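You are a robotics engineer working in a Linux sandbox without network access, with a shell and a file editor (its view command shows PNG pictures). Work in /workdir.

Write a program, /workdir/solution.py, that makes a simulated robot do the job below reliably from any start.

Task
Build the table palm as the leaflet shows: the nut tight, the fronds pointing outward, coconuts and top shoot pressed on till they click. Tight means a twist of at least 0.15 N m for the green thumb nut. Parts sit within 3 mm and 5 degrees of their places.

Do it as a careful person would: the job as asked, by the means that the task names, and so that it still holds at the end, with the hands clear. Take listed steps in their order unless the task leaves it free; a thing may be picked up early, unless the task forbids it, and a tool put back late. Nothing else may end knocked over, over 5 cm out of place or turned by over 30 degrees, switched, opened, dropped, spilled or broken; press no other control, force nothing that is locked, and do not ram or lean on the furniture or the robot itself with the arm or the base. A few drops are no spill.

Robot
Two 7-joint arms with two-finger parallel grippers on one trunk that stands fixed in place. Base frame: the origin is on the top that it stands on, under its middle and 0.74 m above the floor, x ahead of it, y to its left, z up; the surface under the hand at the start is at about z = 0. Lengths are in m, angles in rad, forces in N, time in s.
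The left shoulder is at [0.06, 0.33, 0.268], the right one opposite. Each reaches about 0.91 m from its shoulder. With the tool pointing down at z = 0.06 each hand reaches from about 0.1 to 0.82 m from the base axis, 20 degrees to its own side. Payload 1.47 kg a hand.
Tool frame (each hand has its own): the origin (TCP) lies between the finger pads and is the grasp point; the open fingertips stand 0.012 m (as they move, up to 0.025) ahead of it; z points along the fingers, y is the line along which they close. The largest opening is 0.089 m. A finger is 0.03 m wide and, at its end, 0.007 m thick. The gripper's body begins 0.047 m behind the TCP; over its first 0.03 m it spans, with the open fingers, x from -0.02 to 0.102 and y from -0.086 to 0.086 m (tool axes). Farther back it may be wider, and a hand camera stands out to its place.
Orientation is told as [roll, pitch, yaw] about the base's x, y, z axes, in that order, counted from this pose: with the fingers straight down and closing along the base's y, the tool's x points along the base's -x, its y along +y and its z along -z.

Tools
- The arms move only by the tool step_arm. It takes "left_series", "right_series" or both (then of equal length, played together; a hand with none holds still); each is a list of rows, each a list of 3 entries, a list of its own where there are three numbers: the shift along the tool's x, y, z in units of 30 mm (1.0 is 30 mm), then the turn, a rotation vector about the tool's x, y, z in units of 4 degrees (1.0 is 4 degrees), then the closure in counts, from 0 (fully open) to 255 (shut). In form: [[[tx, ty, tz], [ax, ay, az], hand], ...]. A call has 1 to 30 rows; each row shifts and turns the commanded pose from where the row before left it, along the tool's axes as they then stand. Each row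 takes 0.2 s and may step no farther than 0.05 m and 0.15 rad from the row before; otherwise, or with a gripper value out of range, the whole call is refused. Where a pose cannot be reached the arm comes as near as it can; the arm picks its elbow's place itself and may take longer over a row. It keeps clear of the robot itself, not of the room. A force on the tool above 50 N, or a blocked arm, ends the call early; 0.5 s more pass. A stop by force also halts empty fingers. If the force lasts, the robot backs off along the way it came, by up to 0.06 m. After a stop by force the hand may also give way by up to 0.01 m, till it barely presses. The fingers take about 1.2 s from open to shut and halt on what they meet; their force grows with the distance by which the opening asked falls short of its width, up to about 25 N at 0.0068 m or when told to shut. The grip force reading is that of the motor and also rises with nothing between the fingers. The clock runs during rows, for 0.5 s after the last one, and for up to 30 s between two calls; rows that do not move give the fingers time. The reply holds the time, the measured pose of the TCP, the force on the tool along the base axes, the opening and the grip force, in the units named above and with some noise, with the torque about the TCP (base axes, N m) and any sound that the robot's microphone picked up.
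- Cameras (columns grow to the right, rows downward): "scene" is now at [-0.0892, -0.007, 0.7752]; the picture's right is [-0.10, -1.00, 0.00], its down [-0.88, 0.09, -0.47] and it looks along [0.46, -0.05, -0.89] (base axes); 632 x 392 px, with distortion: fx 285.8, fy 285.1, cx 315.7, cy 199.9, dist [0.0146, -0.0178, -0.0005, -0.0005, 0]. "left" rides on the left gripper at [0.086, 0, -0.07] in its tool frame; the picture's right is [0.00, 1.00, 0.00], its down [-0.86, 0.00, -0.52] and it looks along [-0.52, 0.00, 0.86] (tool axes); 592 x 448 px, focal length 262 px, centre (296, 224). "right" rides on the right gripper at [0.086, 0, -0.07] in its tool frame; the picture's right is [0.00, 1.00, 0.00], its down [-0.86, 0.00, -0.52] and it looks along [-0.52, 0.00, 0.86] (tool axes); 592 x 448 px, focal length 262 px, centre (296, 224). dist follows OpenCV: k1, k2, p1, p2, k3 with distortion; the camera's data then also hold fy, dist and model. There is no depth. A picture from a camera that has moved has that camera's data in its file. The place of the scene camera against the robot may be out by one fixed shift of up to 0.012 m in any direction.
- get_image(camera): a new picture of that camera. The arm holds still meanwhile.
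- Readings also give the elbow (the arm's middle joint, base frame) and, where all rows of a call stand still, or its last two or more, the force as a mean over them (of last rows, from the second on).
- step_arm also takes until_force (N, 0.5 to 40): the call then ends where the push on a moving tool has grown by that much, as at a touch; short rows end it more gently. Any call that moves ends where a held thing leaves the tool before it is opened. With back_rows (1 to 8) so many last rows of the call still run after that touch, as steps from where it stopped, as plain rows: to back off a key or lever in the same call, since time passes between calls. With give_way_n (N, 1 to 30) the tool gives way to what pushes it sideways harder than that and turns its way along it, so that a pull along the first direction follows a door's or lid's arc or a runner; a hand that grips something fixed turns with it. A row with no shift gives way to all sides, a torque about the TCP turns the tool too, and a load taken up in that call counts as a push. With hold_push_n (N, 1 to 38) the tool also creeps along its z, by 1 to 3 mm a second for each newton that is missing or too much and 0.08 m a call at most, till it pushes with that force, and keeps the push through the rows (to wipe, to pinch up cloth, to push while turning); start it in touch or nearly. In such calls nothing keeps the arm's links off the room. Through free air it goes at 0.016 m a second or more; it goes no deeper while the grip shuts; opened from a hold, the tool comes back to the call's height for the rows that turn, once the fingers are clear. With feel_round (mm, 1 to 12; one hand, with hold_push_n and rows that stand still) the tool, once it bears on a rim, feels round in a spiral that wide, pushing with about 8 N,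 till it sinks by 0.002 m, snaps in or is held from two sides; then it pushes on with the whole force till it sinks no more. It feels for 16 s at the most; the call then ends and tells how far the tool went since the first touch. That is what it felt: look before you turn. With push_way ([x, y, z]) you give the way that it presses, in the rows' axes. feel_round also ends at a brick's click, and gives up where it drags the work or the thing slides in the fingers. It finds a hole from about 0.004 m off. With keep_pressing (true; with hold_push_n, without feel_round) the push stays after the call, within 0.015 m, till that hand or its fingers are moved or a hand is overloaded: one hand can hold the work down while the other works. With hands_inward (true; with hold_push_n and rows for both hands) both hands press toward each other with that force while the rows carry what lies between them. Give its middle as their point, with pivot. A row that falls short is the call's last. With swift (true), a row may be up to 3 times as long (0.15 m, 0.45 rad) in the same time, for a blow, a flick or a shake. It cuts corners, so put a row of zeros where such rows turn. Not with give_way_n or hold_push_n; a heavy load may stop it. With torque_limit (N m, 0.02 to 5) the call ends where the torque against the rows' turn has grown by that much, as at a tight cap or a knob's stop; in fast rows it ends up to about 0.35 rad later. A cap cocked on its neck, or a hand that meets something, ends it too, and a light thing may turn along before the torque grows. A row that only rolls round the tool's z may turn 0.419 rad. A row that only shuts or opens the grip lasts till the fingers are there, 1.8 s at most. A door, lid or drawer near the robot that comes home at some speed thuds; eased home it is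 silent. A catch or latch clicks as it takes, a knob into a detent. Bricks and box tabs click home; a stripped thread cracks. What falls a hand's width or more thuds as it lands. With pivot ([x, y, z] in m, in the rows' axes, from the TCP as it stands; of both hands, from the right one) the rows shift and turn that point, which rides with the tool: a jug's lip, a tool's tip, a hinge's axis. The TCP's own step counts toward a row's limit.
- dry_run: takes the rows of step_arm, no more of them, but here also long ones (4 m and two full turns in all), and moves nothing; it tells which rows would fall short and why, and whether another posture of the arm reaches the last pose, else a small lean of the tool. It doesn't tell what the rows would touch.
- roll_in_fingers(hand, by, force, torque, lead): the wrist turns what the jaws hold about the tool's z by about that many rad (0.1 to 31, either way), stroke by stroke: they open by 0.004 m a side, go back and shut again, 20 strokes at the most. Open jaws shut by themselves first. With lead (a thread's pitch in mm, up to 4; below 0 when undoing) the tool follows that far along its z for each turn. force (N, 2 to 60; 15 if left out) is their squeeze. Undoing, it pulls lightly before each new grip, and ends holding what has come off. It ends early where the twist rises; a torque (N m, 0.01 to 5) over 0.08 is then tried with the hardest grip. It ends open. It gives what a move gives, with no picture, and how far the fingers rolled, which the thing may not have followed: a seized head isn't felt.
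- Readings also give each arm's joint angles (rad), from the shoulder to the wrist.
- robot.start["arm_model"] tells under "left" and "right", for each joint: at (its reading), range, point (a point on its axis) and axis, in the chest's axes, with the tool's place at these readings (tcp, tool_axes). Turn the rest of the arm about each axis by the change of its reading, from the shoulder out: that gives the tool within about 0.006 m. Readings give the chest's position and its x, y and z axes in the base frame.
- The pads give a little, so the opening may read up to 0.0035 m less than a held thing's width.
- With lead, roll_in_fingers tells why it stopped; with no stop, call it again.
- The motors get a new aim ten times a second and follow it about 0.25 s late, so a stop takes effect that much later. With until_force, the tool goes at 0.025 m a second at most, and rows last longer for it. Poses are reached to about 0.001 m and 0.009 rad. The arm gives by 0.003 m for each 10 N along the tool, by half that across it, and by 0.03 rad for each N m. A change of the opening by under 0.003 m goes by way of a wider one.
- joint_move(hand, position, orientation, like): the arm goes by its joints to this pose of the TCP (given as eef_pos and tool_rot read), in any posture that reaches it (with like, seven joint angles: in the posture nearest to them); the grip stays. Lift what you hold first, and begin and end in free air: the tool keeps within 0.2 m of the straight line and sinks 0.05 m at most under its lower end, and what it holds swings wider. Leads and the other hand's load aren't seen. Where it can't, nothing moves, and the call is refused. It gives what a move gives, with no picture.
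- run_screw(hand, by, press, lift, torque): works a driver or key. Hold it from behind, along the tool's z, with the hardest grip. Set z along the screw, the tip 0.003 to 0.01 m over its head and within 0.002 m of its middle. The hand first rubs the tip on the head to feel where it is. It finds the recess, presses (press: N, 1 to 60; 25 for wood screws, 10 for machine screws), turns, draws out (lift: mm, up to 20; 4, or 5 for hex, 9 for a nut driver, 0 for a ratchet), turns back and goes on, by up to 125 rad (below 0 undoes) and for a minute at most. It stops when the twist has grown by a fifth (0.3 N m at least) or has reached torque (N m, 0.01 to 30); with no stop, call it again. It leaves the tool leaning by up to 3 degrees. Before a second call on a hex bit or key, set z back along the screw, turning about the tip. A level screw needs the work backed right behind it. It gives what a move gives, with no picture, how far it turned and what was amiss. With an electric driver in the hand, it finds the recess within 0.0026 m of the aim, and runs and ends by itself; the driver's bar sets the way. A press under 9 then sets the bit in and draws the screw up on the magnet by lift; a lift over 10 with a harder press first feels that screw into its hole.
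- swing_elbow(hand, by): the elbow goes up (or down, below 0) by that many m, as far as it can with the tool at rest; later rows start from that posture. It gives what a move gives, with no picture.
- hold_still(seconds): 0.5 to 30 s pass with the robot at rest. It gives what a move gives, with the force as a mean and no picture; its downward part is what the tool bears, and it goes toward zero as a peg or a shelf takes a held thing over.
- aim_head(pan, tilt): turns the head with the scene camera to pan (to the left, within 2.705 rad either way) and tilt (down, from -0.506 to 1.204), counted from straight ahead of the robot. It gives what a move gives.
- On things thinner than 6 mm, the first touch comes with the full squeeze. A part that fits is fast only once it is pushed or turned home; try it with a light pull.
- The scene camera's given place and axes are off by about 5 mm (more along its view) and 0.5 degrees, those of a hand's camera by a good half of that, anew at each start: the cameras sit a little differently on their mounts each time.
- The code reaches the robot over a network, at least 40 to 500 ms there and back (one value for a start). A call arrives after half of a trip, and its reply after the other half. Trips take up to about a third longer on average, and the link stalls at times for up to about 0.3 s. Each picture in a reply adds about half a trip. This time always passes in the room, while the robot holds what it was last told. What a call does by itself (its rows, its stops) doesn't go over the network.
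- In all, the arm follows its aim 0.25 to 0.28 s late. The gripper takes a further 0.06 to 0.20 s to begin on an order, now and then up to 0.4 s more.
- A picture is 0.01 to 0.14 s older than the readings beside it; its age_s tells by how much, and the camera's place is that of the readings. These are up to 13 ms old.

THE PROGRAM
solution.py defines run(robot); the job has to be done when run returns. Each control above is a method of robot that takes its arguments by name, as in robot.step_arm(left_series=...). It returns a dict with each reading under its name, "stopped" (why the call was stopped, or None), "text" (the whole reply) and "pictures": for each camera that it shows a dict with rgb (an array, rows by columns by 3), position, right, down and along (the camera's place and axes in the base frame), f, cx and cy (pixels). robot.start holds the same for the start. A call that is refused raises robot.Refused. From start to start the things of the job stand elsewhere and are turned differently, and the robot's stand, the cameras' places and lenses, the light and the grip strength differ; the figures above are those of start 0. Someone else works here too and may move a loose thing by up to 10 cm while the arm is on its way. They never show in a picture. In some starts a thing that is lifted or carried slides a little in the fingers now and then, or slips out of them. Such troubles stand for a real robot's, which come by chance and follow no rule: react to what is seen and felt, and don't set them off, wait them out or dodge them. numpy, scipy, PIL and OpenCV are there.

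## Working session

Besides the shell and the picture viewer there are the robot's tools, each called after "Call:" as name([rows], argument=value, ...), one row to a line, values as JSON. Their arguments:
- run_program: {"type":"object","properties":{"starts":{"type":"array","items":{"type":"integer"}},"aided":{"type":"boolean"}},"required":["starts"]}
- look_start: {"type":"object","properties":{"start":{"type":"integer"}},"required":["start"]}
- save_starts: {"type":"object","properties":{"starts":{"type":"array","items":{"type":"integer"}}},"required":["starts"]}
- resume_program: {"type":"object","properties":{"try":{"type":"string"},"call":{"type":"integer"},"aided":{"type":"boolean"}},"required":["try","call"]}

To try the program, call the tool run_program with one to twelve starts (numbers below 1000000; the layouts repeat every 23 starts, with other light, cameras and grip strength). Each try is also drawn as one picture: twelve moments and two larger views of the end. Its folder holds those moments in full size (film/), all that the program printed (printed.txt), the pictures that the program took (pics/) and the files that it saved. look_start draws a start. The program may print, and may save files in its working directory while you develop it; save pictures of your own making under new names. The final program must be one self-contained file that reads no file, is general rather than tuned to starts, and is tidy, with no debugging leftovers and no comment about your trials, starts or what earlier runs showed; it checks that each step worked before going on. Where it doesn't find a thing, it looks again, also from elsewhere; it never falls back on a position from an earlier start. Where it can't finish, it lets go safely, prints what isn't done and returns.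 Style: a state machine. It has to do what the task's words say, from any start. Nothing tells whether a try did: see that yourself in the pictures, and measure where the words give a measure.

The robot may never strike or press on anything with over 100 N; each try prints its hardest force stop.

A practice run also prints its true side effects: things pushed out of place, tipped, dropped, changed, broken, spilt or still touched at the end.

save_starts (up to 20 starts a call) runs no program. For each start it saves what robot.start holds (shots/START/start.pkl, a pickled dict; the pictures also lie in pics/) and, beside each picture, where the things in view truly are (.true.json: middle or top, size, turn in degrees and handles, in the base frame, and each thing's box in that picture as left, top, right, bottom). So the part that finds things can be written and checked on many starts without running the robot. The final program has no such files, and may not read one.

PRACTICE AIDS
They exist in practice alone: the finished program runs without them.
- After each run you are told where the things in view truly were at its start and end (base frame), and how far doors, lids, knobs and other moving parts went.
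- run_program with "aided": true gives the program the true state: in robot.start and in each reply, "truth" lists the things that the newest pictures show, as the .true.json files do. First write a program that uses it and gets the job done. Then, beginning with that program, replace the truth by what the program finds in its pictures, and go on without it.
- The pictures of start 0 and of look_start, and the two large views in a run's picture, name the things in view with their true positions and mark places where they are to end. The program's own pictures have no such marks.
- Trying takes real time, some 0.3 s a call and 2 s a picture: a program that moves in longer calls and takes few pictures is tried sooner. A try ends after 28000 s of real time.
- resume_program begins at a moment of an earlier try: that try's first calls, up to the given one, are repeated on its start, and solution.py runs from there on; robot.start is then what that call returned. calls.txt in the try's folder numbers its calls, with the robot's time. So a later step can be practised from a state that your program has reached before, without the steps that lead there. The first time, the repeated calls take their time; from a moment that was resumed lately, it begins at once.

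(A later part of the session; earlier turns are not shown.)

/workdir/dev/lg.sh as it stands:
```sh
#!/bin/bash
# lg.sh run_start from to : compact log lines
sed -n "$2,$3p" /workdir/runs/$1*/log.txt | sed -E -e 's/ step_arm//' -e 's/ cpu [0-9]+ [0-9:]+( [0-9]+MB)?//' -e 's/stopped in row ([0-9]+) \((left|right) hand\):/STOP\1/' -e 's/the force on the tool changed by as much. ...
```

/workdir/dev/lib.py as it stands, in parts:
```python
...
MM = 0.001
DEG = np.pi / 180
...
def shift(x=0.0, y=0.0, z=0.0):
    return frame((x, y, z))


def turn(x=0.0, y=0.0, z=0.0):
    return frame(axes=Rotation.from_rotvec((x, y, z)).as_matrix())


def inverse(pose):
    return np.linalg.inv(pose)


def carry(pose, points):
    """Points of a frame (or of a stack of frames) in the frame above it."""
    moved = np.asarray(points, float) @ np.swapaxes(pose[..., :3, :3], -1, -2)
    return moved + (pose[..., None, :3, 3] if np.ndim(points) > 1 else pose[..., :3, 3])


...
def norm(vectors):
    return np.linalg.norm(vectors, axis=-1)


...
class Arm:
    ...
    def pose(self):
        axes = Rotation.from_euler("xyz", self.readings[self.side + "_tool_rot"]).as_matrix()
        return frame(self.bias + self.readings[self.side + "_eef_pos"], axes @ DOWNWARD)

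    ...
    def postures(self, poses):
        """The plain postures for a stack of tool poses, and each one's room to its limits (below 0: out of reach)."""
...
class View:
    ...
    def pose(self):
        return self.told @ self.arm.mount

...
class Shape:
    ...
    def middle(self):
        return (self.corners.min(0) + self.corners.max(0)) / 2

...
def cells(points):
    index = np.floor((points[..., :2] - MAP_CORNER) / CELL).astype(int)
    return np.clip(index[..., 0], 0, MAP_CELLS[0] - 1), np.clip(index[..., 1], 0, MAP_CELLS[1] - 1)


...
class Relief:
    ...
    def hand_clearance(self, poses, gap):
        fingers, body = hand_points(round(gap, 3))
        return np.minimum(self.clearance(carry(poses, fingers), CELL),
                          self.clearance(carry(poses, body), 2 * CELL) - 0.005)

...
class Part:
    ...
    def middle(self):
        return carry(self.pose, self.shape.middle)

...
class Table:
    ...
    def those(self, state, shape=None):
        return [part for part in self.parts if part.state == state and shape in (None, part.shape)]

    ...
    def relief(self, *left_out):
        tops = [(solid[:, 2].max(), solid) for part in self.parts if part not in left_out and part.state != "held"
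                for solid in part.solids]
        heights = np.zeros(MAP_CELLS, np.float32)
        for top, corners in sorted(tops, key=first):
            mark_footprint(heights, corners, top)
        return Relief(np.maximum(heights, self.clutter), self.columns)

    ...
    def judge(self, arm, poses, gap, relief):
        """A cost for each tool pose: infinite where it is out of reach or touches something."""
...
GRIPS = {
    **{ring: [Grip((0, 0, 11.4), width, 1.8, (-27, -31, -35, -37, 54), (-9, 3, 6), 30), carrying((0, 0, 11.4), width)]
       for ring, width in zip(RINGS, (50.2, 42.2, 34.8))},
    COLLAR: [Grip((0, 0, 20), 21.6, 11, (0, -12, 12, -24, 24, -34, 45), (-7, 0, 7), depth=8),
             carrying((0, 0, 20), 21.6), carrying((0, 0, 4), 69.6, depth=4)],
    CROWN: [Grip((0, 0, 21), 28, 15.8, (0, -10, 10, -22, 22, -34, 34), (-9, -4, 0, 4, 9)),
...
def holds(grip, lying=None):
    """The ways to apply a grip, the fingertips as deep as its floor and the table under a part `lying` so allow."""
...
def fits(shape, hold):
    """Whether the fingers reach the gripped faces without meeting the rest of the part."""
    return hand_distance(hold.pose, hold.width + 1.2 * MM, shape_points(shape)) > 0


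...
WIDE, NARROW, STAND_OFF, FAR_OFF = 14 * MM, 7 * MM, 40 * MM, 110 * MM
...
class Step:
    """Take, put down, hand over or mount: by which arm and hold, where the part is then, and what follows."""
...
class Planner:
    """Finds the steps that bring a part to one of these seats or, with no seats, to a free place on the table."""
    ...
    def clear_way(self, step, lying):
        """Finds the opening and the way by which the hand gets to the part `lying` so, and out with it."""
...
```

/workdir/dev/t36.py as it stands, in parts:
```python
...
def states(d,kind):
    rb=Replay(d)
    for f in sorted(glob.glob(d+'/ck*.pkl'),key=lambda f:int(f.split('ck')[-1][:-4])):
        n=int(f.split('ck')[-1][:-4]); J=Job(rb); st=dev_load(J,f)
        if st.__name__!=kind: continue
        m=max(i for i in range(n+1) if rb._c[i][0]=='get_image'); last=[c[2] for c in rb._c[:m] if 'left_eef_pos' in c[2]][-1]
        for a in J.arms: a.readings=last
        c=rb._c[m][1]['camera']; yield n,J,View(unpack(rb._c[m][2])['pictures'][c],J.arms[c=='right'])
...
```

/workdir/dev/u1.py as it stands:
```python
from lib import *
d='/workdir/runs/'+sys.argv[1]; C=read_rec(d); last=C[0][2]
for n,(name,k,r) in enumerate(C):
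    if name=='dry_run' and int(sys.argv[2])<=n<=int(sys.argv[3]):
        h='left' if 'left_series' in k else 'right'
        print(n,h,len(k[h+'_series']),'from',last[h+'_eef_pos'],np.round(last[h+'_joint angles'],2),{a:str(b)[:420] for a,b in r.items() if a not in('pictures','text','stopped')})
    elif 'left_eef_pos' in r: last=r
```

```bash
cd /workdir/dev; echo == 141; ./lg.sh 025_start141 845 870 170; echo == 143; ./lg.sh 025_start143 895 926 170; echo == 151; ./lg.sh 025_start151 968 1025 170; cat u13.py; sed -n 1,40p t36.py
```

```text
== 141
entered at peck 0 [0. 0.]
== seat frond call 642
 #643 1045.1 {uf: 4} l n8 [0.2968 0.4487 0.1921] F[-0.1 0.5 0.7] M[0.0 0.02 0.0] g0.0086/28 STOP5 force
 sunk [-0.7 0.1 0.3 1.5 1.4 -5. ]
 #644 1046.1 l n1 [0.2965 0.4489 0.192] F[0.0 0.2 0.1] M[-0.01 -0.01 -0.02] g0.0159/0 
 #645 1047.3 l n3 [0.2968 0.4496 0.2036] F[0.0 -0.4 0.7] M[0.01 0.01 -0.01] g0.0159/0 
 #646 1048.9 l n5 [0.2958 0.4493 0.2323] F[-0.2 0.0 -1.3] M[0.0 -0.03 0.03] g0.0159/0 
== check frond call 646
sighting frond 0.68 [-0.7 1.3 0. -1.2 -0.7 -0.5]
== choose frond call 647
== locate frond call 647
 #649 1052.8 l n14 [0.358 0.6116 0.0826] F[0.5 -0.4 0.0] M[-0.01 0.0 0.02] g0.0159/0 
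 #652 1058.5 l n24 [0.3906 0.6095 0.0807] F[-0.7 -1.3 0.4] M[0.02 -0.01 0.01] g0.0159/0 
locate 0.71 survey 0.65
== plan frond call 653
!! TROUBLE Setback('no way to take the frond')
== recover frond call 653
== choose frond call 653
== locate frond call 653
 #655 1061.7 l n7 [0.3932 0.6109 0.0804] F[-0.6 -0.2 0.2] M[0.0 -0.01 -0.04] g0.0159/0 
 #658 1067.1 l n23 [0.3538 0.6123 0.0855] F[0.5 0.2 0.8] M[0.01 -0.01 0.02] g0.0159/0 
locate 0.73 survey 0.71
== plan frond call 659
!! TROUBLE Setback('no way to take the frond')
== recover frond call 659
== choose frond call 659
== 143
 #691 1177.7 r n5 [0.2914 0.0633 0.2315] F[-0.8 0.2 0.0] M[-0.02 -0.09 -0.02] g0.0166/0 
== check frond call 691
sighting frond 0.49 [ 0. 0.4 -1.6 -0.4 0.3 -0.1]
== choose frond call 692
== locate frond call 692
 #694 1181.9 r n15 [0.2141 0.2319 0.0716] F[0.8 -0.5 -0.1] M[0.03 0.02 0.03] g0.0166/0 
 #706 1190.2 r n30 [0.1193 -0.0371 0.1978] F[1.5 -0.7 -0.4] M[0.0 -0.01 0.01] g0.0166/0 
 #707 1196.8 r n30 [0.1187 0.1879 0.1832] F[0.0 -0.2 0.6] M[0.01 0.01 0.01] g0.0166/0 
 #708 1197.5 r n5 [0.1212 0.2121 0.1814] F[0.4 -0.1 0.5] M[-0.02 0.0 -0.01] g0.0166/0 ['right hand out of reach approached as far as the arm can: row 1 (row 1: the arm wo
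locate 0.54 survey 0.60
== plan frond call 709
== take frond call 709
step take:r 10.1 a-32/10 > mount:r 1.7 a-32/10 open 20 at [177. 211. 3.] tool [ 0. -20. 16.] out [0.0165 0.0132 0.0453]
 #710 1200.0 r n1 [0.1212 0.212 0.1814] F[-0.7 -0.7 -0.7] M[-0.01 0.0 0.02] g0.0205/0 
 #712 1203.6 r n14 [0.2694 0.0305 0.4012] F[-0.2 -0.4 0.3] M[-0.01 0.0 0.0] g0.0205/0 
 #713 1206.0 joint_move {'hand': 'right' 'position': [0.2701896529489921 0.03330861887035332 0.40070393539711774] 'orientation': [0.0 0.0 2.8388395176901104] 'like': [1.0
!! TROUBLE Setback('no way there')
== recover frond call 716
== choose frond call 716
== locate frond call 716
 #721 1210.9 r n16 [0.0858 0.1676 0.0638] F[1.7 -0.1 -0.7] M[0.02 0.01 0.02] g0.0205/0 
 #724 1217.4 r n28 [0.1233 0.2227 0.094] F[0.2 0.0 -0.4] M[-0.03 -0.02 -0.01] g0.0205/0 
locate 0.59 survey 0.54
== plan frond call 725
== take frond call 725
step take:r 14.9 a-32/10 > mount:r 3.3 a-32/10 open 20 at [176. 212. 1.] tool [ -0. -20. 16.] out [0.0166 0.0137 0.0451]
 #726 1219.4 r n1 [0.1233 0.2226 0.0939] F[0.1 0.2 -0.4] M[-0.02 0.01 0.01] g0.0205/0 
 #731 1223.5 r n15 [0.2681 0.0328 0.4013] F[-1.0 0.2 -0.4] M[0.0 0.01 0.03] g0.0205/0 
 #732 1225.8 joint_move {'hand': 'right' 'position': [0.27024306985092555 0.033355112142060536 0.4007971335780941] 'orientation': [0.0 0.0 2.829365503169284] 'like': [1.0
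!! TROUBLE Setback('no way there')
== recover frond call 735
== choose frond call 735
== 151
 #775 1233.2 l n3 [0.3254 0.3441 0.219] F[-0.2 0.5 -0.7] M[-0.01 0.01 0.03] g0.0125/0 
 #776 1234.8 l n5 [0.3253 0.3439 0.247] F[0.5 0.2 0.8] M[0.05 0.0 0.02] g0.0125/0 
== check frond call 776
sighting frond 0.53 [-1.4 0.4 -0.6 1.1 0.2 -0.5]
== choose frond call 777
== locate frond call 777
 #779 1239.3 l n14 [0.4194 0.5741 0.1014] F[-0.5 -0.4 0.4] M[0.01 0.03 -0.01] g0.0125/0 
 #782 1243.2 l n15 [0.4063 0.5783 0.0995] F[0.8 1.0 -0.2] M[-0.02 0.0 0.0] g0.0125/0 
locate 0.59 survey 0.68
== plan frond call 783
== take frond call 783
step take:l 10.9 b0/0 > mount:l 5.4 b0/0 open 23 at [460. 569. -0.] tool [162. -1. 1.] out [-0.0002 -0.0005 0.04 ]
 #784 1245.1 l n1 [0.4063 0.5784 0.0996] F[-0.3 -0.1 -0.5] M[0.0 -0.01 -0.05] g0.0230/0 
 #786 1250.2 l n22 [0.4589 0.5677 0.0807] F[0.8 -0.2 0.0] M[-0.01 0.01 0.01] g0.0230/0 
hover 0.55
 refit [ 0.2 0.5 0.4 0.1 -0.3 0.3]
 #788 1253.0 {uf: 5} l n10 [0.4586 0.5685 0.0434] F[-0.5 0.2 -1.2] M[0.03 -0.01 -0.02] g0.0230/0 
 #789 1254.1 {uf: 5} l n3 [0.459 0.5687 0.0432] F[0.0 -0.5 -0.2] M[-0.01 -0.02 0.0] g0.0230/0 STOP2 force
 #790 1255.7 l n5 [0.4579 0.5682 0.0792] F[-0.3 -0.3 0.6] M[0.0 -0.01 0.0] g0.0230/0 
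!! TROUBLE Setback('the grip failed')
== recover frond call 790
== choose frond call 790
== locate frond call 790
 #792 1258.9 l n9 [0.4211 0.575 0.1003] F[-0.4 -0.3 -0.7] M[0.01 0.0 0.0] g0.0230/0 
 #795 1262.8 l n15 [0.4056 0.5784 0.0994] F[-0.8 0.0 -0.7] M[0.0 0.0 0.0] g0.0230/0 
locate 0.58 survey 0.59
== plan frond call 796
== take frond call 796
step take:l 15.5 b0/0 > mount:l 7.0 b0/0 open 23 at [460. 569. 0.] tool [162. -1. 0.] out [-0.0001 -0.0003 0.04 ]
 #797 1264.5 l n1 [0.4056 0.5784 0.0995] F[-0.5 0.4 -0.3] M[-0.04 0.0 -0.05] g0.0230/0 
 #799 1269.6 l n22 [0.4589 0.568 0.0799] F[-0.3 0.6 -0.2] M[-0.02 0.01 0.0] g0.0230/0 
hover 0.52
 refit [ 0.1 0.1 -0. 0.2 -0.1 0.1]
 #801 1272.4 {uf: 5} l n10 [0.4589 0.5682 0.0444] F[-0.2 -0.4 0.0] M[0.05 0.0 0.05] g0.0230/0 
 #802 1273.5 {uf: 5} l n3 [0.4596 0.5693 0.0432] F[-0.7 -0.4 0.4] M[-0.02 0.02 0.0] g0.0230/0 STOP3 force
 #803 1275.2 l n5 [0.4588 0.5684 0.0794] F[-1.0 -0.5 0.2] M[0.0 -0.01 -0.03] g0.0230/0 
!! TROUBLE Setback('the grip failed')
== recover frond call 803
== choose frond call 803
== locate frond call 803
 #805 1278.5 l n9 [0.4207 0.5755 0.1004] F[0.3 0.3 0.2] M[0.01 0.01 0.02] g0.0230/0 
 #808 1282.3 l n15 [0.4074 0.5779 0.0994] F[-0.2 -0.7 0.8] M[0.01 -0.04 0.03] g0.0230/0 
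locate 0.61 survey 0.58
== plan frond call 809
== take frond call 809
step take:l 20.2 b0/0 > mount:l 8.6 b0/0 open 23 at [460. 569. -0.] tool [162. -1. 1.] out [-0.0001 -0.0004 0.04 ]
 #810 1284.2 l n1 [0.4074 0.578 0.0995] F[0.9 0.2 1.5] M[-0.03 -0.01 0.03] g0.0230/0 
 #812 1289.3 l n22 [0.4592 0.5676 0.0795] F[-0.1 0.6 -0.1] M[0.01 0.03 0.0] g0.0230/0 
hover 0.57
 refit [ 0.3 0.6 0.5 0.4 -0.4 0.2]
 #814 1292.1 {uf: 5} l n10 [0.4583 0.5683 0.0431] F[-0.5 -1.1 0.5] M[0.03 0.02 0.03] g0.0230/0 
 #815 1293.2 {uf: 5} l n3 [0.4586 0.5686 0.0431] F[-0.5 -1.4 0.4] M[0.01 -0.01 0.0] g0.0230/0 STOP2 force
 #816 1294.8 l n5 [0.4599 0.5682 0.08] F[-0.3 0.3 0.3] M[0.02 -0.01 0.01] g0.0230/0 
!! TROUBLE Setback('the grip failed')
== recover frond call 816
== choose frond call 816
== locate frond call 816
 #818 1297.3 l n5 [0.4488 0.5723 0.0922] F[-1.0 -0.5 -0.5] M[-0.01 0.02 0.0] g0.0230/0 
from t26 import *
s=int(sys.argv[1]); xy=np.array([float(x) for x in sys.argv[2:4]])/1000
J=load(s); T=J.table
print('base',T.those('built')[0].pose[:3,3].round(3), [a.shoulder.round(3) for a in J.arms])
p=min(T.parts,key=lambda p:norm(p.middle[:2]-xy)); print(p.shape.name,p.pose.round(3))
for q in T.parts:
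    if q is not p and norm(q.middle[:2]-xy)<.25: print('near',q.shape.name,(q.middle*1000).round())
pl=Planner(T,p)
for grip in GRIPS[p.shape]:
  for roll in grip.rolls:
    centre = shift(*np.multiply(grip.centre, MM)); pose = p.pose @ centre @ turn(x=roll * DEG) @ inverse(centre)
    H=holds(grip,pose); A=[h for h in H if fits(p.shape,h)]
    for arm in T.arms if A else ():
        tools=pose@np.array([h.pose for h in A]); c=T.judge(arm,tools,A[0].width+NARROW,pl.ground)
        hc=pl.ground.hand_clearance(tools,A[0].width+NARROW); room=arm.postures(tools)[1]
        print('abcde'[GRIPS[p.shape].index(grip)],roll,arm.side,len(H),len(A),'clear',(hc>.0005).sum(),'reach',(room>.03).sum(),'ok',np.isfinite(c).sum(), 'way',sum(pl.clear_way(Step('take',0,arm,copy.copy(h),pose),p.pose) for h,x in zip(A,c) if np.isfinite(x)))
    if not A: print('abcde'[GRIPS[p.shape].index(grip)],roll,len(H),0)
i,j=cells(p.middle); r=45
h=np.maximum(T.relief().heights,T.columns); im=cv2.applyColorMap(np.uint8(np.clip(h/.1,0,1)**.6*255),cv2.COLORMAP_JET); im[p.footprint]=255
cv2.imwrite('/workdir/v/a.png',cv2.resize(im[i-r:i+r,j-r:j+r][::-1,::-1],None,fx=6,fy=6,interpolation=0))
from lib import *
import lib,glob
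lib.log=lambda *a:None; lib.dev_show=lambda *a:None
def states(d,kind):
    rb=Replay(d)
    for f in sorted(glob.glob(d+'/ck*.pkl'),key=lambda f:int(f.split('ck')[-1][:-4])):
        n=int(f.split('ck')[-1][:-4]); J=Job(rb); st=dev_load(J,f)
        if st.__name__!=kind: continue
        m=max(i for i in range(n+1) if rb._c[i][0]=='get_image'); last=[c[2] for c in rb._c[:m] if 'left_eef_pos' in c[2]][-1]
        for a in J.arms: a.readings=last
        c=rb._c[m][1]['camera']; yield n,J,View(unpack(rb._c[m][2])['pictures'][c],J.arms[c=='right'])
if __name__=='__main__':
  for d in sorted(glob.glob('/workdir/runs/%s*'%sys.argv[1])):
    o=[]
    for n,J,v in states(d,'enter'):
        top=max([p for p in J.table.those('built') if p.shape not in PLUGGED and p.shape is not NUT],key=lambda p:p.pose[2,3])
        w=v.without(J.part.solids); pose=refine(top.shape,top.pose,[w],ON_TABLE)
        far=max(merit(top.shape,refine(top.shape,shift(*c)@top.pose,[w],ON_TABLE),[w]) for c in circle(.02,0,6))
        o.append('%s>%s %.2f/%.2f/%.2f %.1f'%(J.part.shape.name[:3],top.shape.name[:3],merit(top.shape,top.pose,[w]),merit(top.shape,pose,[w]),far,norm(pose[:2,3]-top.pose[:2,3])*1000))
    print(d[-2:],' | '.join(o))
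```

```bash
cd /workdir/dev; cat src/f_parts.py src/g_terrain.py src/d_hand.py
```

```text
# ---------------------------------------------------------------- the parts (sizes in mm, z up as built in)

UPRIGHT, UPSIDE_DOWN, ON_SIDE, IN_RACK = (0, 0, -1), (0, 0, 1), (1, 0, 0), (0.03, 0, -1)
RACK_FLOOR = 5.5 * MM
SOCKETS, SLOTS = circle(26 * MM, 8 * MM, 3), circle(30.8 * MM, 14 * MM, 6)


def turned(*profile, corners=24):
    return lathe(*profile, corners=corners) * MM


def hole(radius, z, centre=(0, 0)):
    return circle(radius * MM, z * MM, 16, centre)


def sixfold(points):
    return [carry(turn(z=k * 60 * DEG), np.array(points) * MM) for k in range(6)]


def ring_shape(name, half_width, dot_radius, colour):
    corner = half_width / np.cos(15 * DEG)
    body = carry(turn(z=15 * DEG), turned((corner, 7.2), (corner, 15.6), corners=12))
    foot = turned((half_width - 4.5, 0), (half_width - 4.5, 7.2))
    dots = carry(turn(z=15 * DEG), circle(dot_radius, 15.9, 12) * MM)
    return Shape(name, [body, foot], colour, [hole(4.3, 15.7)], dots, 30 * DEG, [UPRIGHT, UPSIDE_DOWN, ON_SIDE])


def frond_shape():
    tab, block = grid((-5.7, 5.7), (-1.7, 1.7), (0, 12.2)), grid((-7.9, 7.9), (-2.8, 2.8), (12.2, 33.2))
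    stalk = np.vstack([grid((x,), (-1.5, 1.5), (z - 1.5, z + 1.5)) for x, z in ((7.9, 32.4), (18, 39.2))])
    cuts = [np.array([(x, 0, z + 1.3), (x, width, z - droop), (x, -width, z - droop)]) for x, z, width, droop in (
        (18, 39.4, 1.5, 1), (34, 44.8, 12.3, 2.8), (53, 46.5, 15.7, 4.6), (72, 41.5, 12.8, 3.7), (89, 31.5, 5.1, 2.1),
        (101.5, 21.3, 1, 0))]
    solids = [tab, block, stalk] + [np.vstack(pair) for pair in zip(cuts, cuts[1:])]
    beads = np.array([(33.8, 0, 48.1), (53.2, 0, 49.5), (72.6, 0, 44.4), (89.6, 0, 34.6)])
    rests = [(0.2, 0, -0.98), IN_RACK, (-0.09, 0.37, 0.93), (-0.09, -0.37, 0.93), (0.1, 0.91, -0.39),
             (0.1, -0.91, -0.39)]
    return Shape("frond", [solid * MM for solid in solids], (-0.75, -0.56), [], beads * MM, 360 * DEG, rests)


RINGS = [ring_shape("large ring", 25.1, 21.5, (0.34, -0.24)),
         ring_shape("medium ring", 21.1, 17.5, (0.47, -0.58)),
         ring_shape("small ring", 17.4, 13.5, (0.2, -0.67))]
BASE = Shape("base", [turned((62.3, 0), (62.3, 12), corners=36), turned((60, 12), (25, 23)),
                      turned((4, 23), (4, 186), (3.2, 187), corners=12)], (0.08, -0.22), rests=[UPRIGHT])
COLLAR = Shape("collar", [turned((34.8, 0), (34.8, 8), corners=36), turned((10.8, 8), (10.8, 30))], (0.28, -0.2),
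               [hole(4.5, 30)] + [hole(4.0, 8, socket[:2]) for socket in SOCKETS],
               period=120 * DEG, rests=[UPRIGHT, UPSIDE_DOWN, (0.675, 0, 0.737)])
CROWN = Shape("crown", [turned((42.4, 0), (42.4, 14), corners=36), turned((14, 14), (14, 26))], (-0.75, -0.56),
              [hole(4.5, 26)] + sixfold(grid((23.4, 38.2), (-3.5, 3.5), (14,))[[0, 1, 3, 2]]),
              period=60 * DEG, rests=[UPRIGHT, UPSIDE_DOWN, (0.39, 0, 0.92)])
NUT = Shape("nut", [turned((8.6, 0), (8.6, 6.5)), turned((12.6, 6.5), (12.6, 19), (11.6, 20))], (-0.68, -0.51),
            [hole(4.4, 20)], rests=[UPRIGHT, UPSIDE_DOWN, ON_SIDE])
COCONUT = Shape("coconut", [turned((2.9, 0), (2.9, 6.5), corners=12),
                            turned((4.5, 6.5), (10, 10.9), (10.2, 20.5), (6.3, 25), (1, 28.2))], (0.3, -0.33),
                rests=[UPRIGHT, (0.84, 0, -0.54), ON_SIDE, (0.75, 0, 0.66)])
SHOOT = Shape("top shoot", [turned((3.5, 0), (3.5, 6.5), corners=12), turned((6.8, 6.5), (6.8, 22), (3, 25))]
              + sixfold([(0, 0, 22), (4.9, 0, 30), (7.7, 0, 30), (6.4, 2.4, 30), (6.4, -2.4, 30), (10.8, 0, 44.6)]),
              (-0.4, -0.98), period=60 * DEG, rests=[UPRIGHT, (0.86, 0.5, -0.07)])
FROND = frond_shape()
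KIT = {BASE: 1, RINGS[0]: 2, RINGS[1]: 2, RINGS[2]: 2, COLLAR: 1, COCONUT: 3, CROWN: 1, NUT: 1, FROND: 6, SHOOT: 1}
ROD_TOP = 0.187

# ---------------------------------------------------------------- what stands on the table

CELL = 4 * MM
MAP_CORNER = np.array([-0.4, -1.15])
MAP_CELLS = (400, 575)


def cells(points):
    index = np.floor((points[..., :2] - MAP_CORNER) / CELL).astype(int)
    return np.clip(index[..., 0], 0, MAP_CELLS[0] - 1), np.clip(index[..., 1], 0, MAP_CELLS[1] - 1)


def mark_footprint(mask, points, value=1):
    outline = cv2.convexHull((((points[:, :2] - MAP_CORNER) / CELL - 0.5)[:, ::-1] * 16).astype(np.int32))
    return cv2.fillConvexPoly(mask, outline, float(value), shift=4)


def footprint(points, margin=0.0):
    """The map's cells under a convex solid."""
    return widened(mark_footprint(np.zeros(MAP_CELLS, np.uint8), points), margin) > 0


def widened(heights, margin):
    size = 2 * int(round(margin / CELL)) + 1
    return cv2.dilate(heights, cv2.getStructuringElement(cv2.MORPH_ELLIPSE, (size, size)))


class Scan:
    """What three pictures, taken side by side, show of the things' surfaces."""

    def __init__(self, views):
        self.views, self.view = views, views[0]
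        self.points = surface_points(views)
        columns, rows = np.rint(self.view.project(self.points)).astype(int).T
        self.colours = self.view.colour[rows, columns]
        self.level = np.median(np.r_[0, self.points[np.abs(self.points[:, 2]) < 0.008, 2]])
        self.heights = np.full(self.view.rgb.shape[:2], -1, np.float32)
        self.heights[rows, columns] = self.points[:, 2]

    def verdict(self, points):
        """+1 for points that this scan sees too, -1 for points that it sees through."""
        pixels = np.rint(self.view.project(points))
        near = sample(cv2.dilate(self.heights, np.ones((7, 7))) + 1, pixels) - 1
        here = sample(self.heights + 1, pixels) - 1
        tolerance = 0.008 + 0.1 * points[:, 2]
        return 1 * (np.abs(near - points[:, 2]) < tolerance) - 1 * ((here > -0.5) & (near < points[:, 2] - tolerance))

    def heights_apart_from(self, parts, others):
        """The height over each cell (NaN: not seen), without the parts and without what the other scans see through."""
        masks = np.zeros((2,) + self.heights.shape, np.uint8)
        for part in parts:
            for corners in part.solids:
                if self.view.local(corners)[:, 2].min() > 0.02:
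                    self.view.paint(masks[int(corners[:, 2].max() > 0.07)], corners, 1)
        low, tall = (sample(widened(mask, 9 * CELL), self.view.project(self.points)) > 0 for mask in masks)
        points = self.points[(self.points[:, 2] > -0.015) & ~tall & ~(low & (self.points[:, 2] < 0.08))]
        raised = points[:, 2] > 0.012
        if raised.any():
            raised[raised] = sum(other.verdict(points[raised]) for other in others) < 0
        points = points[~raised]
        heights = np.full(MAP_CELLS, -1, np.float32)
        np.maximum.at(heights, cells(points), np.maximum(points[:, 2] - self.level, 0))
        heights = np.minimum(heights, ndimage.rank_filter(heights, -3, 3))
        return np.where(heights < 0, np.nan, heights)


def tall_things(heights, unseen):
    """Things that stand high, their gaps filled. They may slope down on any side where no ground was seen."""
    tall = np.where(heights > 0.06, heights, 0)
    patches, _ = ndimage.label(widened(np.uint8(tall > 0), 5 * CELL))
    sizes = np.bincount(patches[tall > 0], minlength=patches.max() + 1)
    tall[sizes[patches] < 14] = 0
    slope = np.where(sizes[patches] > 150, tall, 0)
    distance, nearest = ndimage.distance_transform_edt(tall == 0, return_indices=True)
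    nearby = np.minimum(tall[tuple(nearest)] + 1.7 * CELL * np.float32(distance), tall.max())
    for patch in np.nonzero(sizes > 150)[0]:
        outline = footprint(MAP_CORNER + (np.argwhere((patches == patch) & (tall > 0)) + 0.5) * CELL)
        tall = np.where(outline & (tall == 0), nearby, tall)
    for _ in range(20):
        slope = np.maximum(slope, widened(slope, 2 * CELL) - 3.5 * CELL)
    ground = ndimage.uniform_filter(np.float32(~unseen & (heights < 0.011)), 5) > 0.4
    return np.where(unseen & (widened(np.uint8(ground), 5 * CELL) == 0), np.maximum(slope, tall), tall)


def low_things(heights, unseen, hidden):
    """Things that lie low. The scans show them too wide, so they are trimmed, except toward what is hidden."""
    heights = np.where(unseen, -widened(-widened(heights, 4 * CELL), 4 * CELL), heights)
    heights = np.where(hidden, 0.06, cv2.medianBlur(np.minimum(heights, 0.06), 5))
    heights = -widened(-heights, 2 * CELL)
    patches, _ = ndimage.label((heights > 0.009) & ~hidden)
    return heights * (patches > 0) * (np.bincount(patches.ravel())[patches] > 25)


class Relief:
    """Heights over the table, for keeping clear of things."""

    def __init__(self, heights, columns):
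        self.heights, self.columns, self.cache = heights, columns, {}

    def clearance(self, points, margin, with_columns=True):
        """How far the lowest of each set of points stays above whatever lies within `margin` of it."""
        key = margin, with_columns
        if key not in self.cache:
            self.cache[key] = widened(np.maximum(self.heights, self.columns * with_columns), margin)
        return (points[..., 2] - self.cache[key][cells(points)]).min(-1)

    def hand_clearance(self, poses, gap):
        fingers, body = hand_points(round(gap, 3))
        return np.minimum(self.clearance(carry(poses, fingers), CELL),
                          self.clearance(carry(poses, body), 2 * CELL) - 0.005)

    def arm_clearance(self, links):
        return self.clearance(links, 0.056, with_columns=False) - 0.056

    def open_sight(self, eyes, target, radius):
        """Whether nothing stands between each eye and a thing of this radius."""
        way = eyes - target
        steps = np.arange(radius + 0.012, 0.3, CELL)[:, None, None]
        points = target + np.minimum(steps, norm(way)[:, None]) * unit(way)
        return self.clearance(points.swapaxes(0, 1), 2 * CELL) > 0


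def skin(solids, spacing):
    """Points on and in convex solids, at most about `spacing` apart."""
    points = []
    for solid in solids:
        for corners in solid[ConvexHull(solid).simplices]:
            count = int(np.ceil(norm(corners - np.roll(corners, 1, 0)).max() / spacing))
            shares = np.array([(a, b, count - a - b) for a in range(count + 1) for b in range(count + 1 - a)]) / count
            points.append(shares @ corners)
    points = np.vstack(solids + points)
    return points[np.unique(np.rint(points / spacing), axis=0, return_index=True)[1]]


@lru_cache(maxsize=None)
def hand_outline(gap):
    return np.vstack(hand_solids(gap) + [skin(hand_solids(gap), 0.035)])


@lru_cache(maxsize=None)
def hand_points(gap):
    solids = hand_solids(gap)
    return (np.vstack([solids[0], solids[2], skin([solids[0], solids[2]], 0.006)]),
            skin([solids[1], solids[3], *solids[4:]], 0.016))


# ---------------------------------------------------------------- the hand's own shape

@lru_cache(maxsize=500)
def hand_solids(gap):
    """Corners of convex pieces that make up the hand, in the tool's frame."""
    tip, half = fingertip(gap), gap / 2
    solids = []
    for side in (1, -1):
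        finger = np.vstack([grid((-.016, .016), (half + .0016, half + .007), (tip - .0013, tip - .038)),
                            grid((-.0145, .0145), (half,), (tip, tip - .036)),
                            grid((-.008, .008), (half + .012,), (tip - .015, tip - .04))])
        link = np.vstack([grid((-.012, .012), (half + .004, half + .017), (tip - .038,)),
                          grid((-.015, .015), (max(half - .006, 0), half + .038), (tip - .064,)),
                          grid((-.019, .019), (0, .055 + .7 * half), (-.068,)),
                          grid((-.022, .022), (0, .052), (-.1,))])
        solids += [finger * (1, side, 1), link * (1, side, 1)]
    body = np.vstack([grid((-.021, .029), (-.049, .049), (-.045,)), grid((-.028, .033), (-.05, .05), (-.09,)),
                      grid((-.036, .036), (-.053, .053), (-.17,))])
    back = grid((-.054, -.03), (-.017, .017), (-.08, -.117))
    camera, bracket = (np.array([(x, y, z) for x, z in profile for y in (-width, width)]) for width, profile in (
        (.022, ((.112, -.086), (.097, -.062), (.068, -.077), (.085, -.101))),
        (.012, ((.085, -.099), (.076, -.083), (.033, -.106), (.033, -.123)))))
    wrist = lathe((.045, -.17), (.045, -.3), corners=8)
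    return solids + [body, back, camera, bracket, wrist]


def finger_shape(gap):
    """The two pads and the plates that bear them, as the hand's camera sees them."""
    tip, half = fingertip(gap), gap / 2
    rounding = circle(2.5 * MM, 0, 12)[:, :2]
    pad = [(x + dx, y, tip + z + dz) for x, y, z in grid((-.012, .012), (half, half + .002), (-.0025, -.032))
           for dx, dz in rounding]
    plate = grid((-.0159, .0159), (half + .0016, half + .0069), (tip - .0013, tip - .036))
    return Shape("fingers", [np.array(solid) * (1, side, 1) for solid in (pad, plate) for side in (1, -1)])


def calibrate(arm, views):
    """Finds how the camera really sits on the hand, from pictures of the open fingers."""
    fingers, tip = finger_shape(np.mean([view.gap for view in views])), fingertip(OPEN)
    placed, best = np.eye(4), -1.0
    for depth in np.arange(-20, 21, 2.5) * MM:
        trial = shift(*(LENS[:3, 2] * depth))
        evidence = []
        for view in views:
            points, normals, _ = fingers.outline(view, view.tool @ trial)
            pixels = view.project(carry(view.tool @ trial, points))
            dark = np.uint8(255 * np.clip((110 - view.colour.max(2)) / 40, 0, 1))
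            ends = points[:, 2] > tip - np.where(points[:, 0] > 0, 0.012, 0.03)
            evidence.append(edge_evidence(view, dark, pixels[ends], normals[ends], 36))
        evidence = np.mean(evidence, 0)
        if evidence.max() > best:
            best, offset = evidence.max(), np.unravel_index(evidence.argmax(), evidence.shape)[::-1]
            distance = views[0].local(carry(views[0].tool @ trial, (0, 0, tip - 0.008)))[2]
            placed = shift(*(LENS[:3, :2] @ (np.array(offset) - 36) * distance / views[0].focal)) @ trial
    start, change = placed @ shift(z=tip), np.zeros(6)
    for reach in (4, 3, 2, 1.5):
        found = []
        for view in views:
            match = matches(fingers, view.tool @ nudged(start, change) @ shift(z=-tip), view, reach,
                            np.ones_like(view.rgb[..., 0]))
            match[3] *= match[0][:, 2] > tip - np.where(match[0][:, 0] > 0, 0.012, 0.03)
            found.append(match)

        def residuals(values):
            trial = nudged(start, values) @ shift(z=-tip)
            return np.concatenate([misfit(view, view.tool @ trial, match) for view, match in zip(views, found)])

        change = solve(residuals, change, np.array([.005] * 3 + [.002, .002, .002]), reach / 5)
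    arm.mount = inverse(LENS) @ inverse(nudged(start, change) @ shift(z=-tip)) @ LENS
    return best
```

```bash
cd /workdir/dev; export OMP_NUM_THREADS=1 OPENBLAS_NUM_THREADS=1; cat show.py | head -30; python3 show.py 025_start151 777 790 3; cp /workdir/v/a.png /workdir/v/b.png; ls /workdir/runs/025_start151 | grep -v ck | head -20; ls /workdir/runs/025_start151/film; timeout 100 python3 u1.py 025_start143 709 716 | cut -c1-900
```

```text
import sys,glob,cv2,numpy as np
d=glob.glob('/workdir/runs/%s*'%sys.argv[1])[0]; a,b=(int(x) for x in sys.argv[2:4]); cols=int(sys.argv[4]) if len(sys.argv)>4 else 8
ims=[cv2.imread(f) for f in sorted(glob.glob(d+'/show/*.png')) if a<=int(f.split('/')[-1][:4])<=b]; print(len(ims)); ims=ims[:cols*6]
while len(ims)%cols: ims.append(ims[0]*0)
cv2.imwrite('/workdir/v/a.png',np.vstack([np.hstack(ims[i:i+cols]) for i in range(0,len(ims),cols)]))
4
calls.txt
film
film.png
log.txt
pics
printed.txt
rec.pkl
show
solution.py
00_0s.png
01_42s.png
02_118s.png
03_192s.png
04_271s.png
05_374s.png
06_518s.png
07_714s.png
08_928s.png
09_1147s.png
10_1345s.png
11_1504s.png
711 right 13 from [0.1212, 0.212, 0.1814] [-0.57 -0.65  1.69  2.02  1.19  1.15  1.44] {'every row is in reach': ''}
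714 right 15 from [0.2704, 0.0332, 0.4006] [ 1.   -0.17  0.04  1.73  0.    1.58  1.35] {'right hand would fall short': 'row 11, 12, 13 (row 11: the arm would meet the other arm; short by 0.008 m and 0.0 rad; another posture of the arm reaches the last pose)'}
715 right 25 from [0.2704, 0.0332, 0.4006] [ 1.   -0.17  0.04  1.73  0.    1.58  1.35] {'right hand would fall short': 'row 22, 23 (row 22: the arm would meet the other arm; short by 0.023 m and 0.0 rad; another posture of the arm reaches the last pose)'}
716 right 19 from [0.2704, 0.0332, 0.4006] [ 1.   -0.17  0.04  1.73  0.    1.58  1.35] {'right hand would fall short': 'row 15, 16, 17 (row 15: the arm would meet the other arm; short by 0.028 m and 0.017 rad; another posture of the arm reaches the last pose)'}
```

View /workdir/v/b.png

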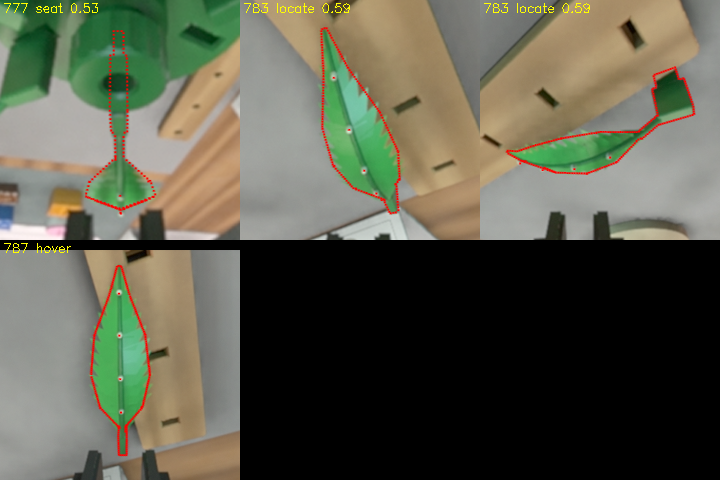

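```bash
cd /workdir/dev; export OMP_NUM_THREADS=1 OPENBLAS_NUM_THREADS=1; cat > u14.py <<'E'
from t36 import *
from t26 import nm
d='/workdir/runs/'+sys.argv[1]
for n,J,v in states(d,'choose'):
    if n>=int(sys.argv[2]): break
T=J.table; xy=np.array([float(x) for x in sys.argv[3:5]])/1000
print(n,'base',T.those('built')[0].pose[:3,3].round(3), [a.shoulder.round(3) for a in J.arms])
p=min(T.parts,key=lambda p:norm(p.middle[:2]-xy)); print(p.shape.name,p.pose.round(3)); p.failures=[]
for q in T.parts:
    if q is not p and norm(q.middle[:2]-xy)<.25: print('near',q.state,q.shape.name,(q.middle*1000).round())
pl=Planner(T,p)
for grip in GRIPS[p.shape]:
  for roll in grip.rolls:
    centre = shift(*np.multiply(grip.centre, MM)); pose = p.pose @ centre @ turn(x=roll * DEG) @ inverse(centre)
    H=holds(grip,pose); A=[h for h in H if fits(p.shape,h)]
    for arm in T.arms if A else ():
        tools=pose@np.array([h.pose for h in A]); c=T.judge(arm,tools,A[0].width+NARROW,pl.ground)
        hc=pl.ground.hand_clearance(tools,A[0].width+NARROW); room=arm.postures(tools)[1]
        if (room>.03).any(): print('abcde'[GRIPS[p.shape].index(grip)],roll,arm.side,len(H),len(A),'clear',(hc>.0005).sum(),'reach',(room>.03).sum(),'ok',np.isfinite(c).sum(), 'way',sum(pl.clear_way(Step('take',0,arm,copy.copy(h),pose),p.pose) for h,x in zip(A,c) if np.isfinite(x)), 'lowest %.1f'%(1000*carry(pose,p.shape.corners)[:,2].min()))
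    if not A: print('abcde'[GRIPS[p.shape].index(grip)],roll,len(H),0)
i,j=cells(p.middle); r=55
h=np.maximum(T.relief().heights,T.columns); im=cv2.applyColorMap(np.uint8(np.clip(h/.1,0,1)**.6*255),cv2.COLORMAP_JET); im[p.footprint]=255
cv2.imwrite('/workdir/v/b.png',cv2.resize(im[i-r:i+r,j-r:j+r][::-1,::-1],None,fx=5,fy=5,interpolation=0))
E
timeout 300 python3 u14.py 025_start141 653 358 619; python3 show.py 025_start141 650 660 4; python3 - <<'E'
import cv2,numpy as np
a=cv2.imread('/workdir/v/a.png'); b=cv2.imread('/workdir/v/b.png'); c=cv2.imread('/workdir/runs/025_start141/film/11_'+__import__('glob').glob('/workdir/runs/025_start141/film/11_*')[0].split('11_')[-1])
print(a.shape,b.shape,c.shape)
c=cv2.resize(c,(int(c.shape[1]*550/c.shape[0]),550)); t=np.hstack([b,c]); w=max(t.shape[1],a.shape[1])
pad=lambda x:np.pad(x,((0,0),(0,w-x.shape[1]),(0,0)))
cv2.imwrite('/workdir/v/a.png',np.vstack([pad(t),pad(a)]))
E
```

```text
653 base [0.319 0.47  0.072] [array([0.06 , 0.33 , 0.268]), array([ 0.06 , -0.33 ,  0.268])]
frond [[-0.983  0.031 -0.181  0.407]
 [-0.178 -0.404  0.897  0.605]
 [-0.045  0.914  0.403  0.002]
 [ 0.     0.     0.     1.   ]]
near built medium ring [319. 470.  80.]
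near built large ring [319. 470.  48.]
near built large ring [319. 470.  32.]
near built medium ring [319. 470.  64.]
near built small ring [319. 470.  96.]
near built frond [301. 546. 173.]
near built collar [320. 471. 135.]
near built small ring [319. 470. 112.]
near built frond [338. 394. 173.]
near built frond [244. 492. 173.]
near built coconut [319. 445. 135.]
near built frond [395. 448. 173.]
near built coconut [297. 484. 135.]
near built crown [320. 470. 163.]
near built frond [263. 416. 173.]
near built coconut [342. 483. 135.]
near built base [319. 470.  94.]
near built nut [319. 470. 186.]
a 0 0 0
a -16 0 0
a 16 0 0
b 0 0 0
c 0 0 0
c -22 0 0
c 22 0 0
d 0 left 12 4 clear 4 reach 1 ok 1 way 0 lowest -0.3
d -20 0 0
d 20 left 18 4 clear 0 reach 2 ok 0 way 0 lowest 1.2
e 0 0 0
4
(240, 960, 3) (550, 550, 3) (400, 640, 3)
```

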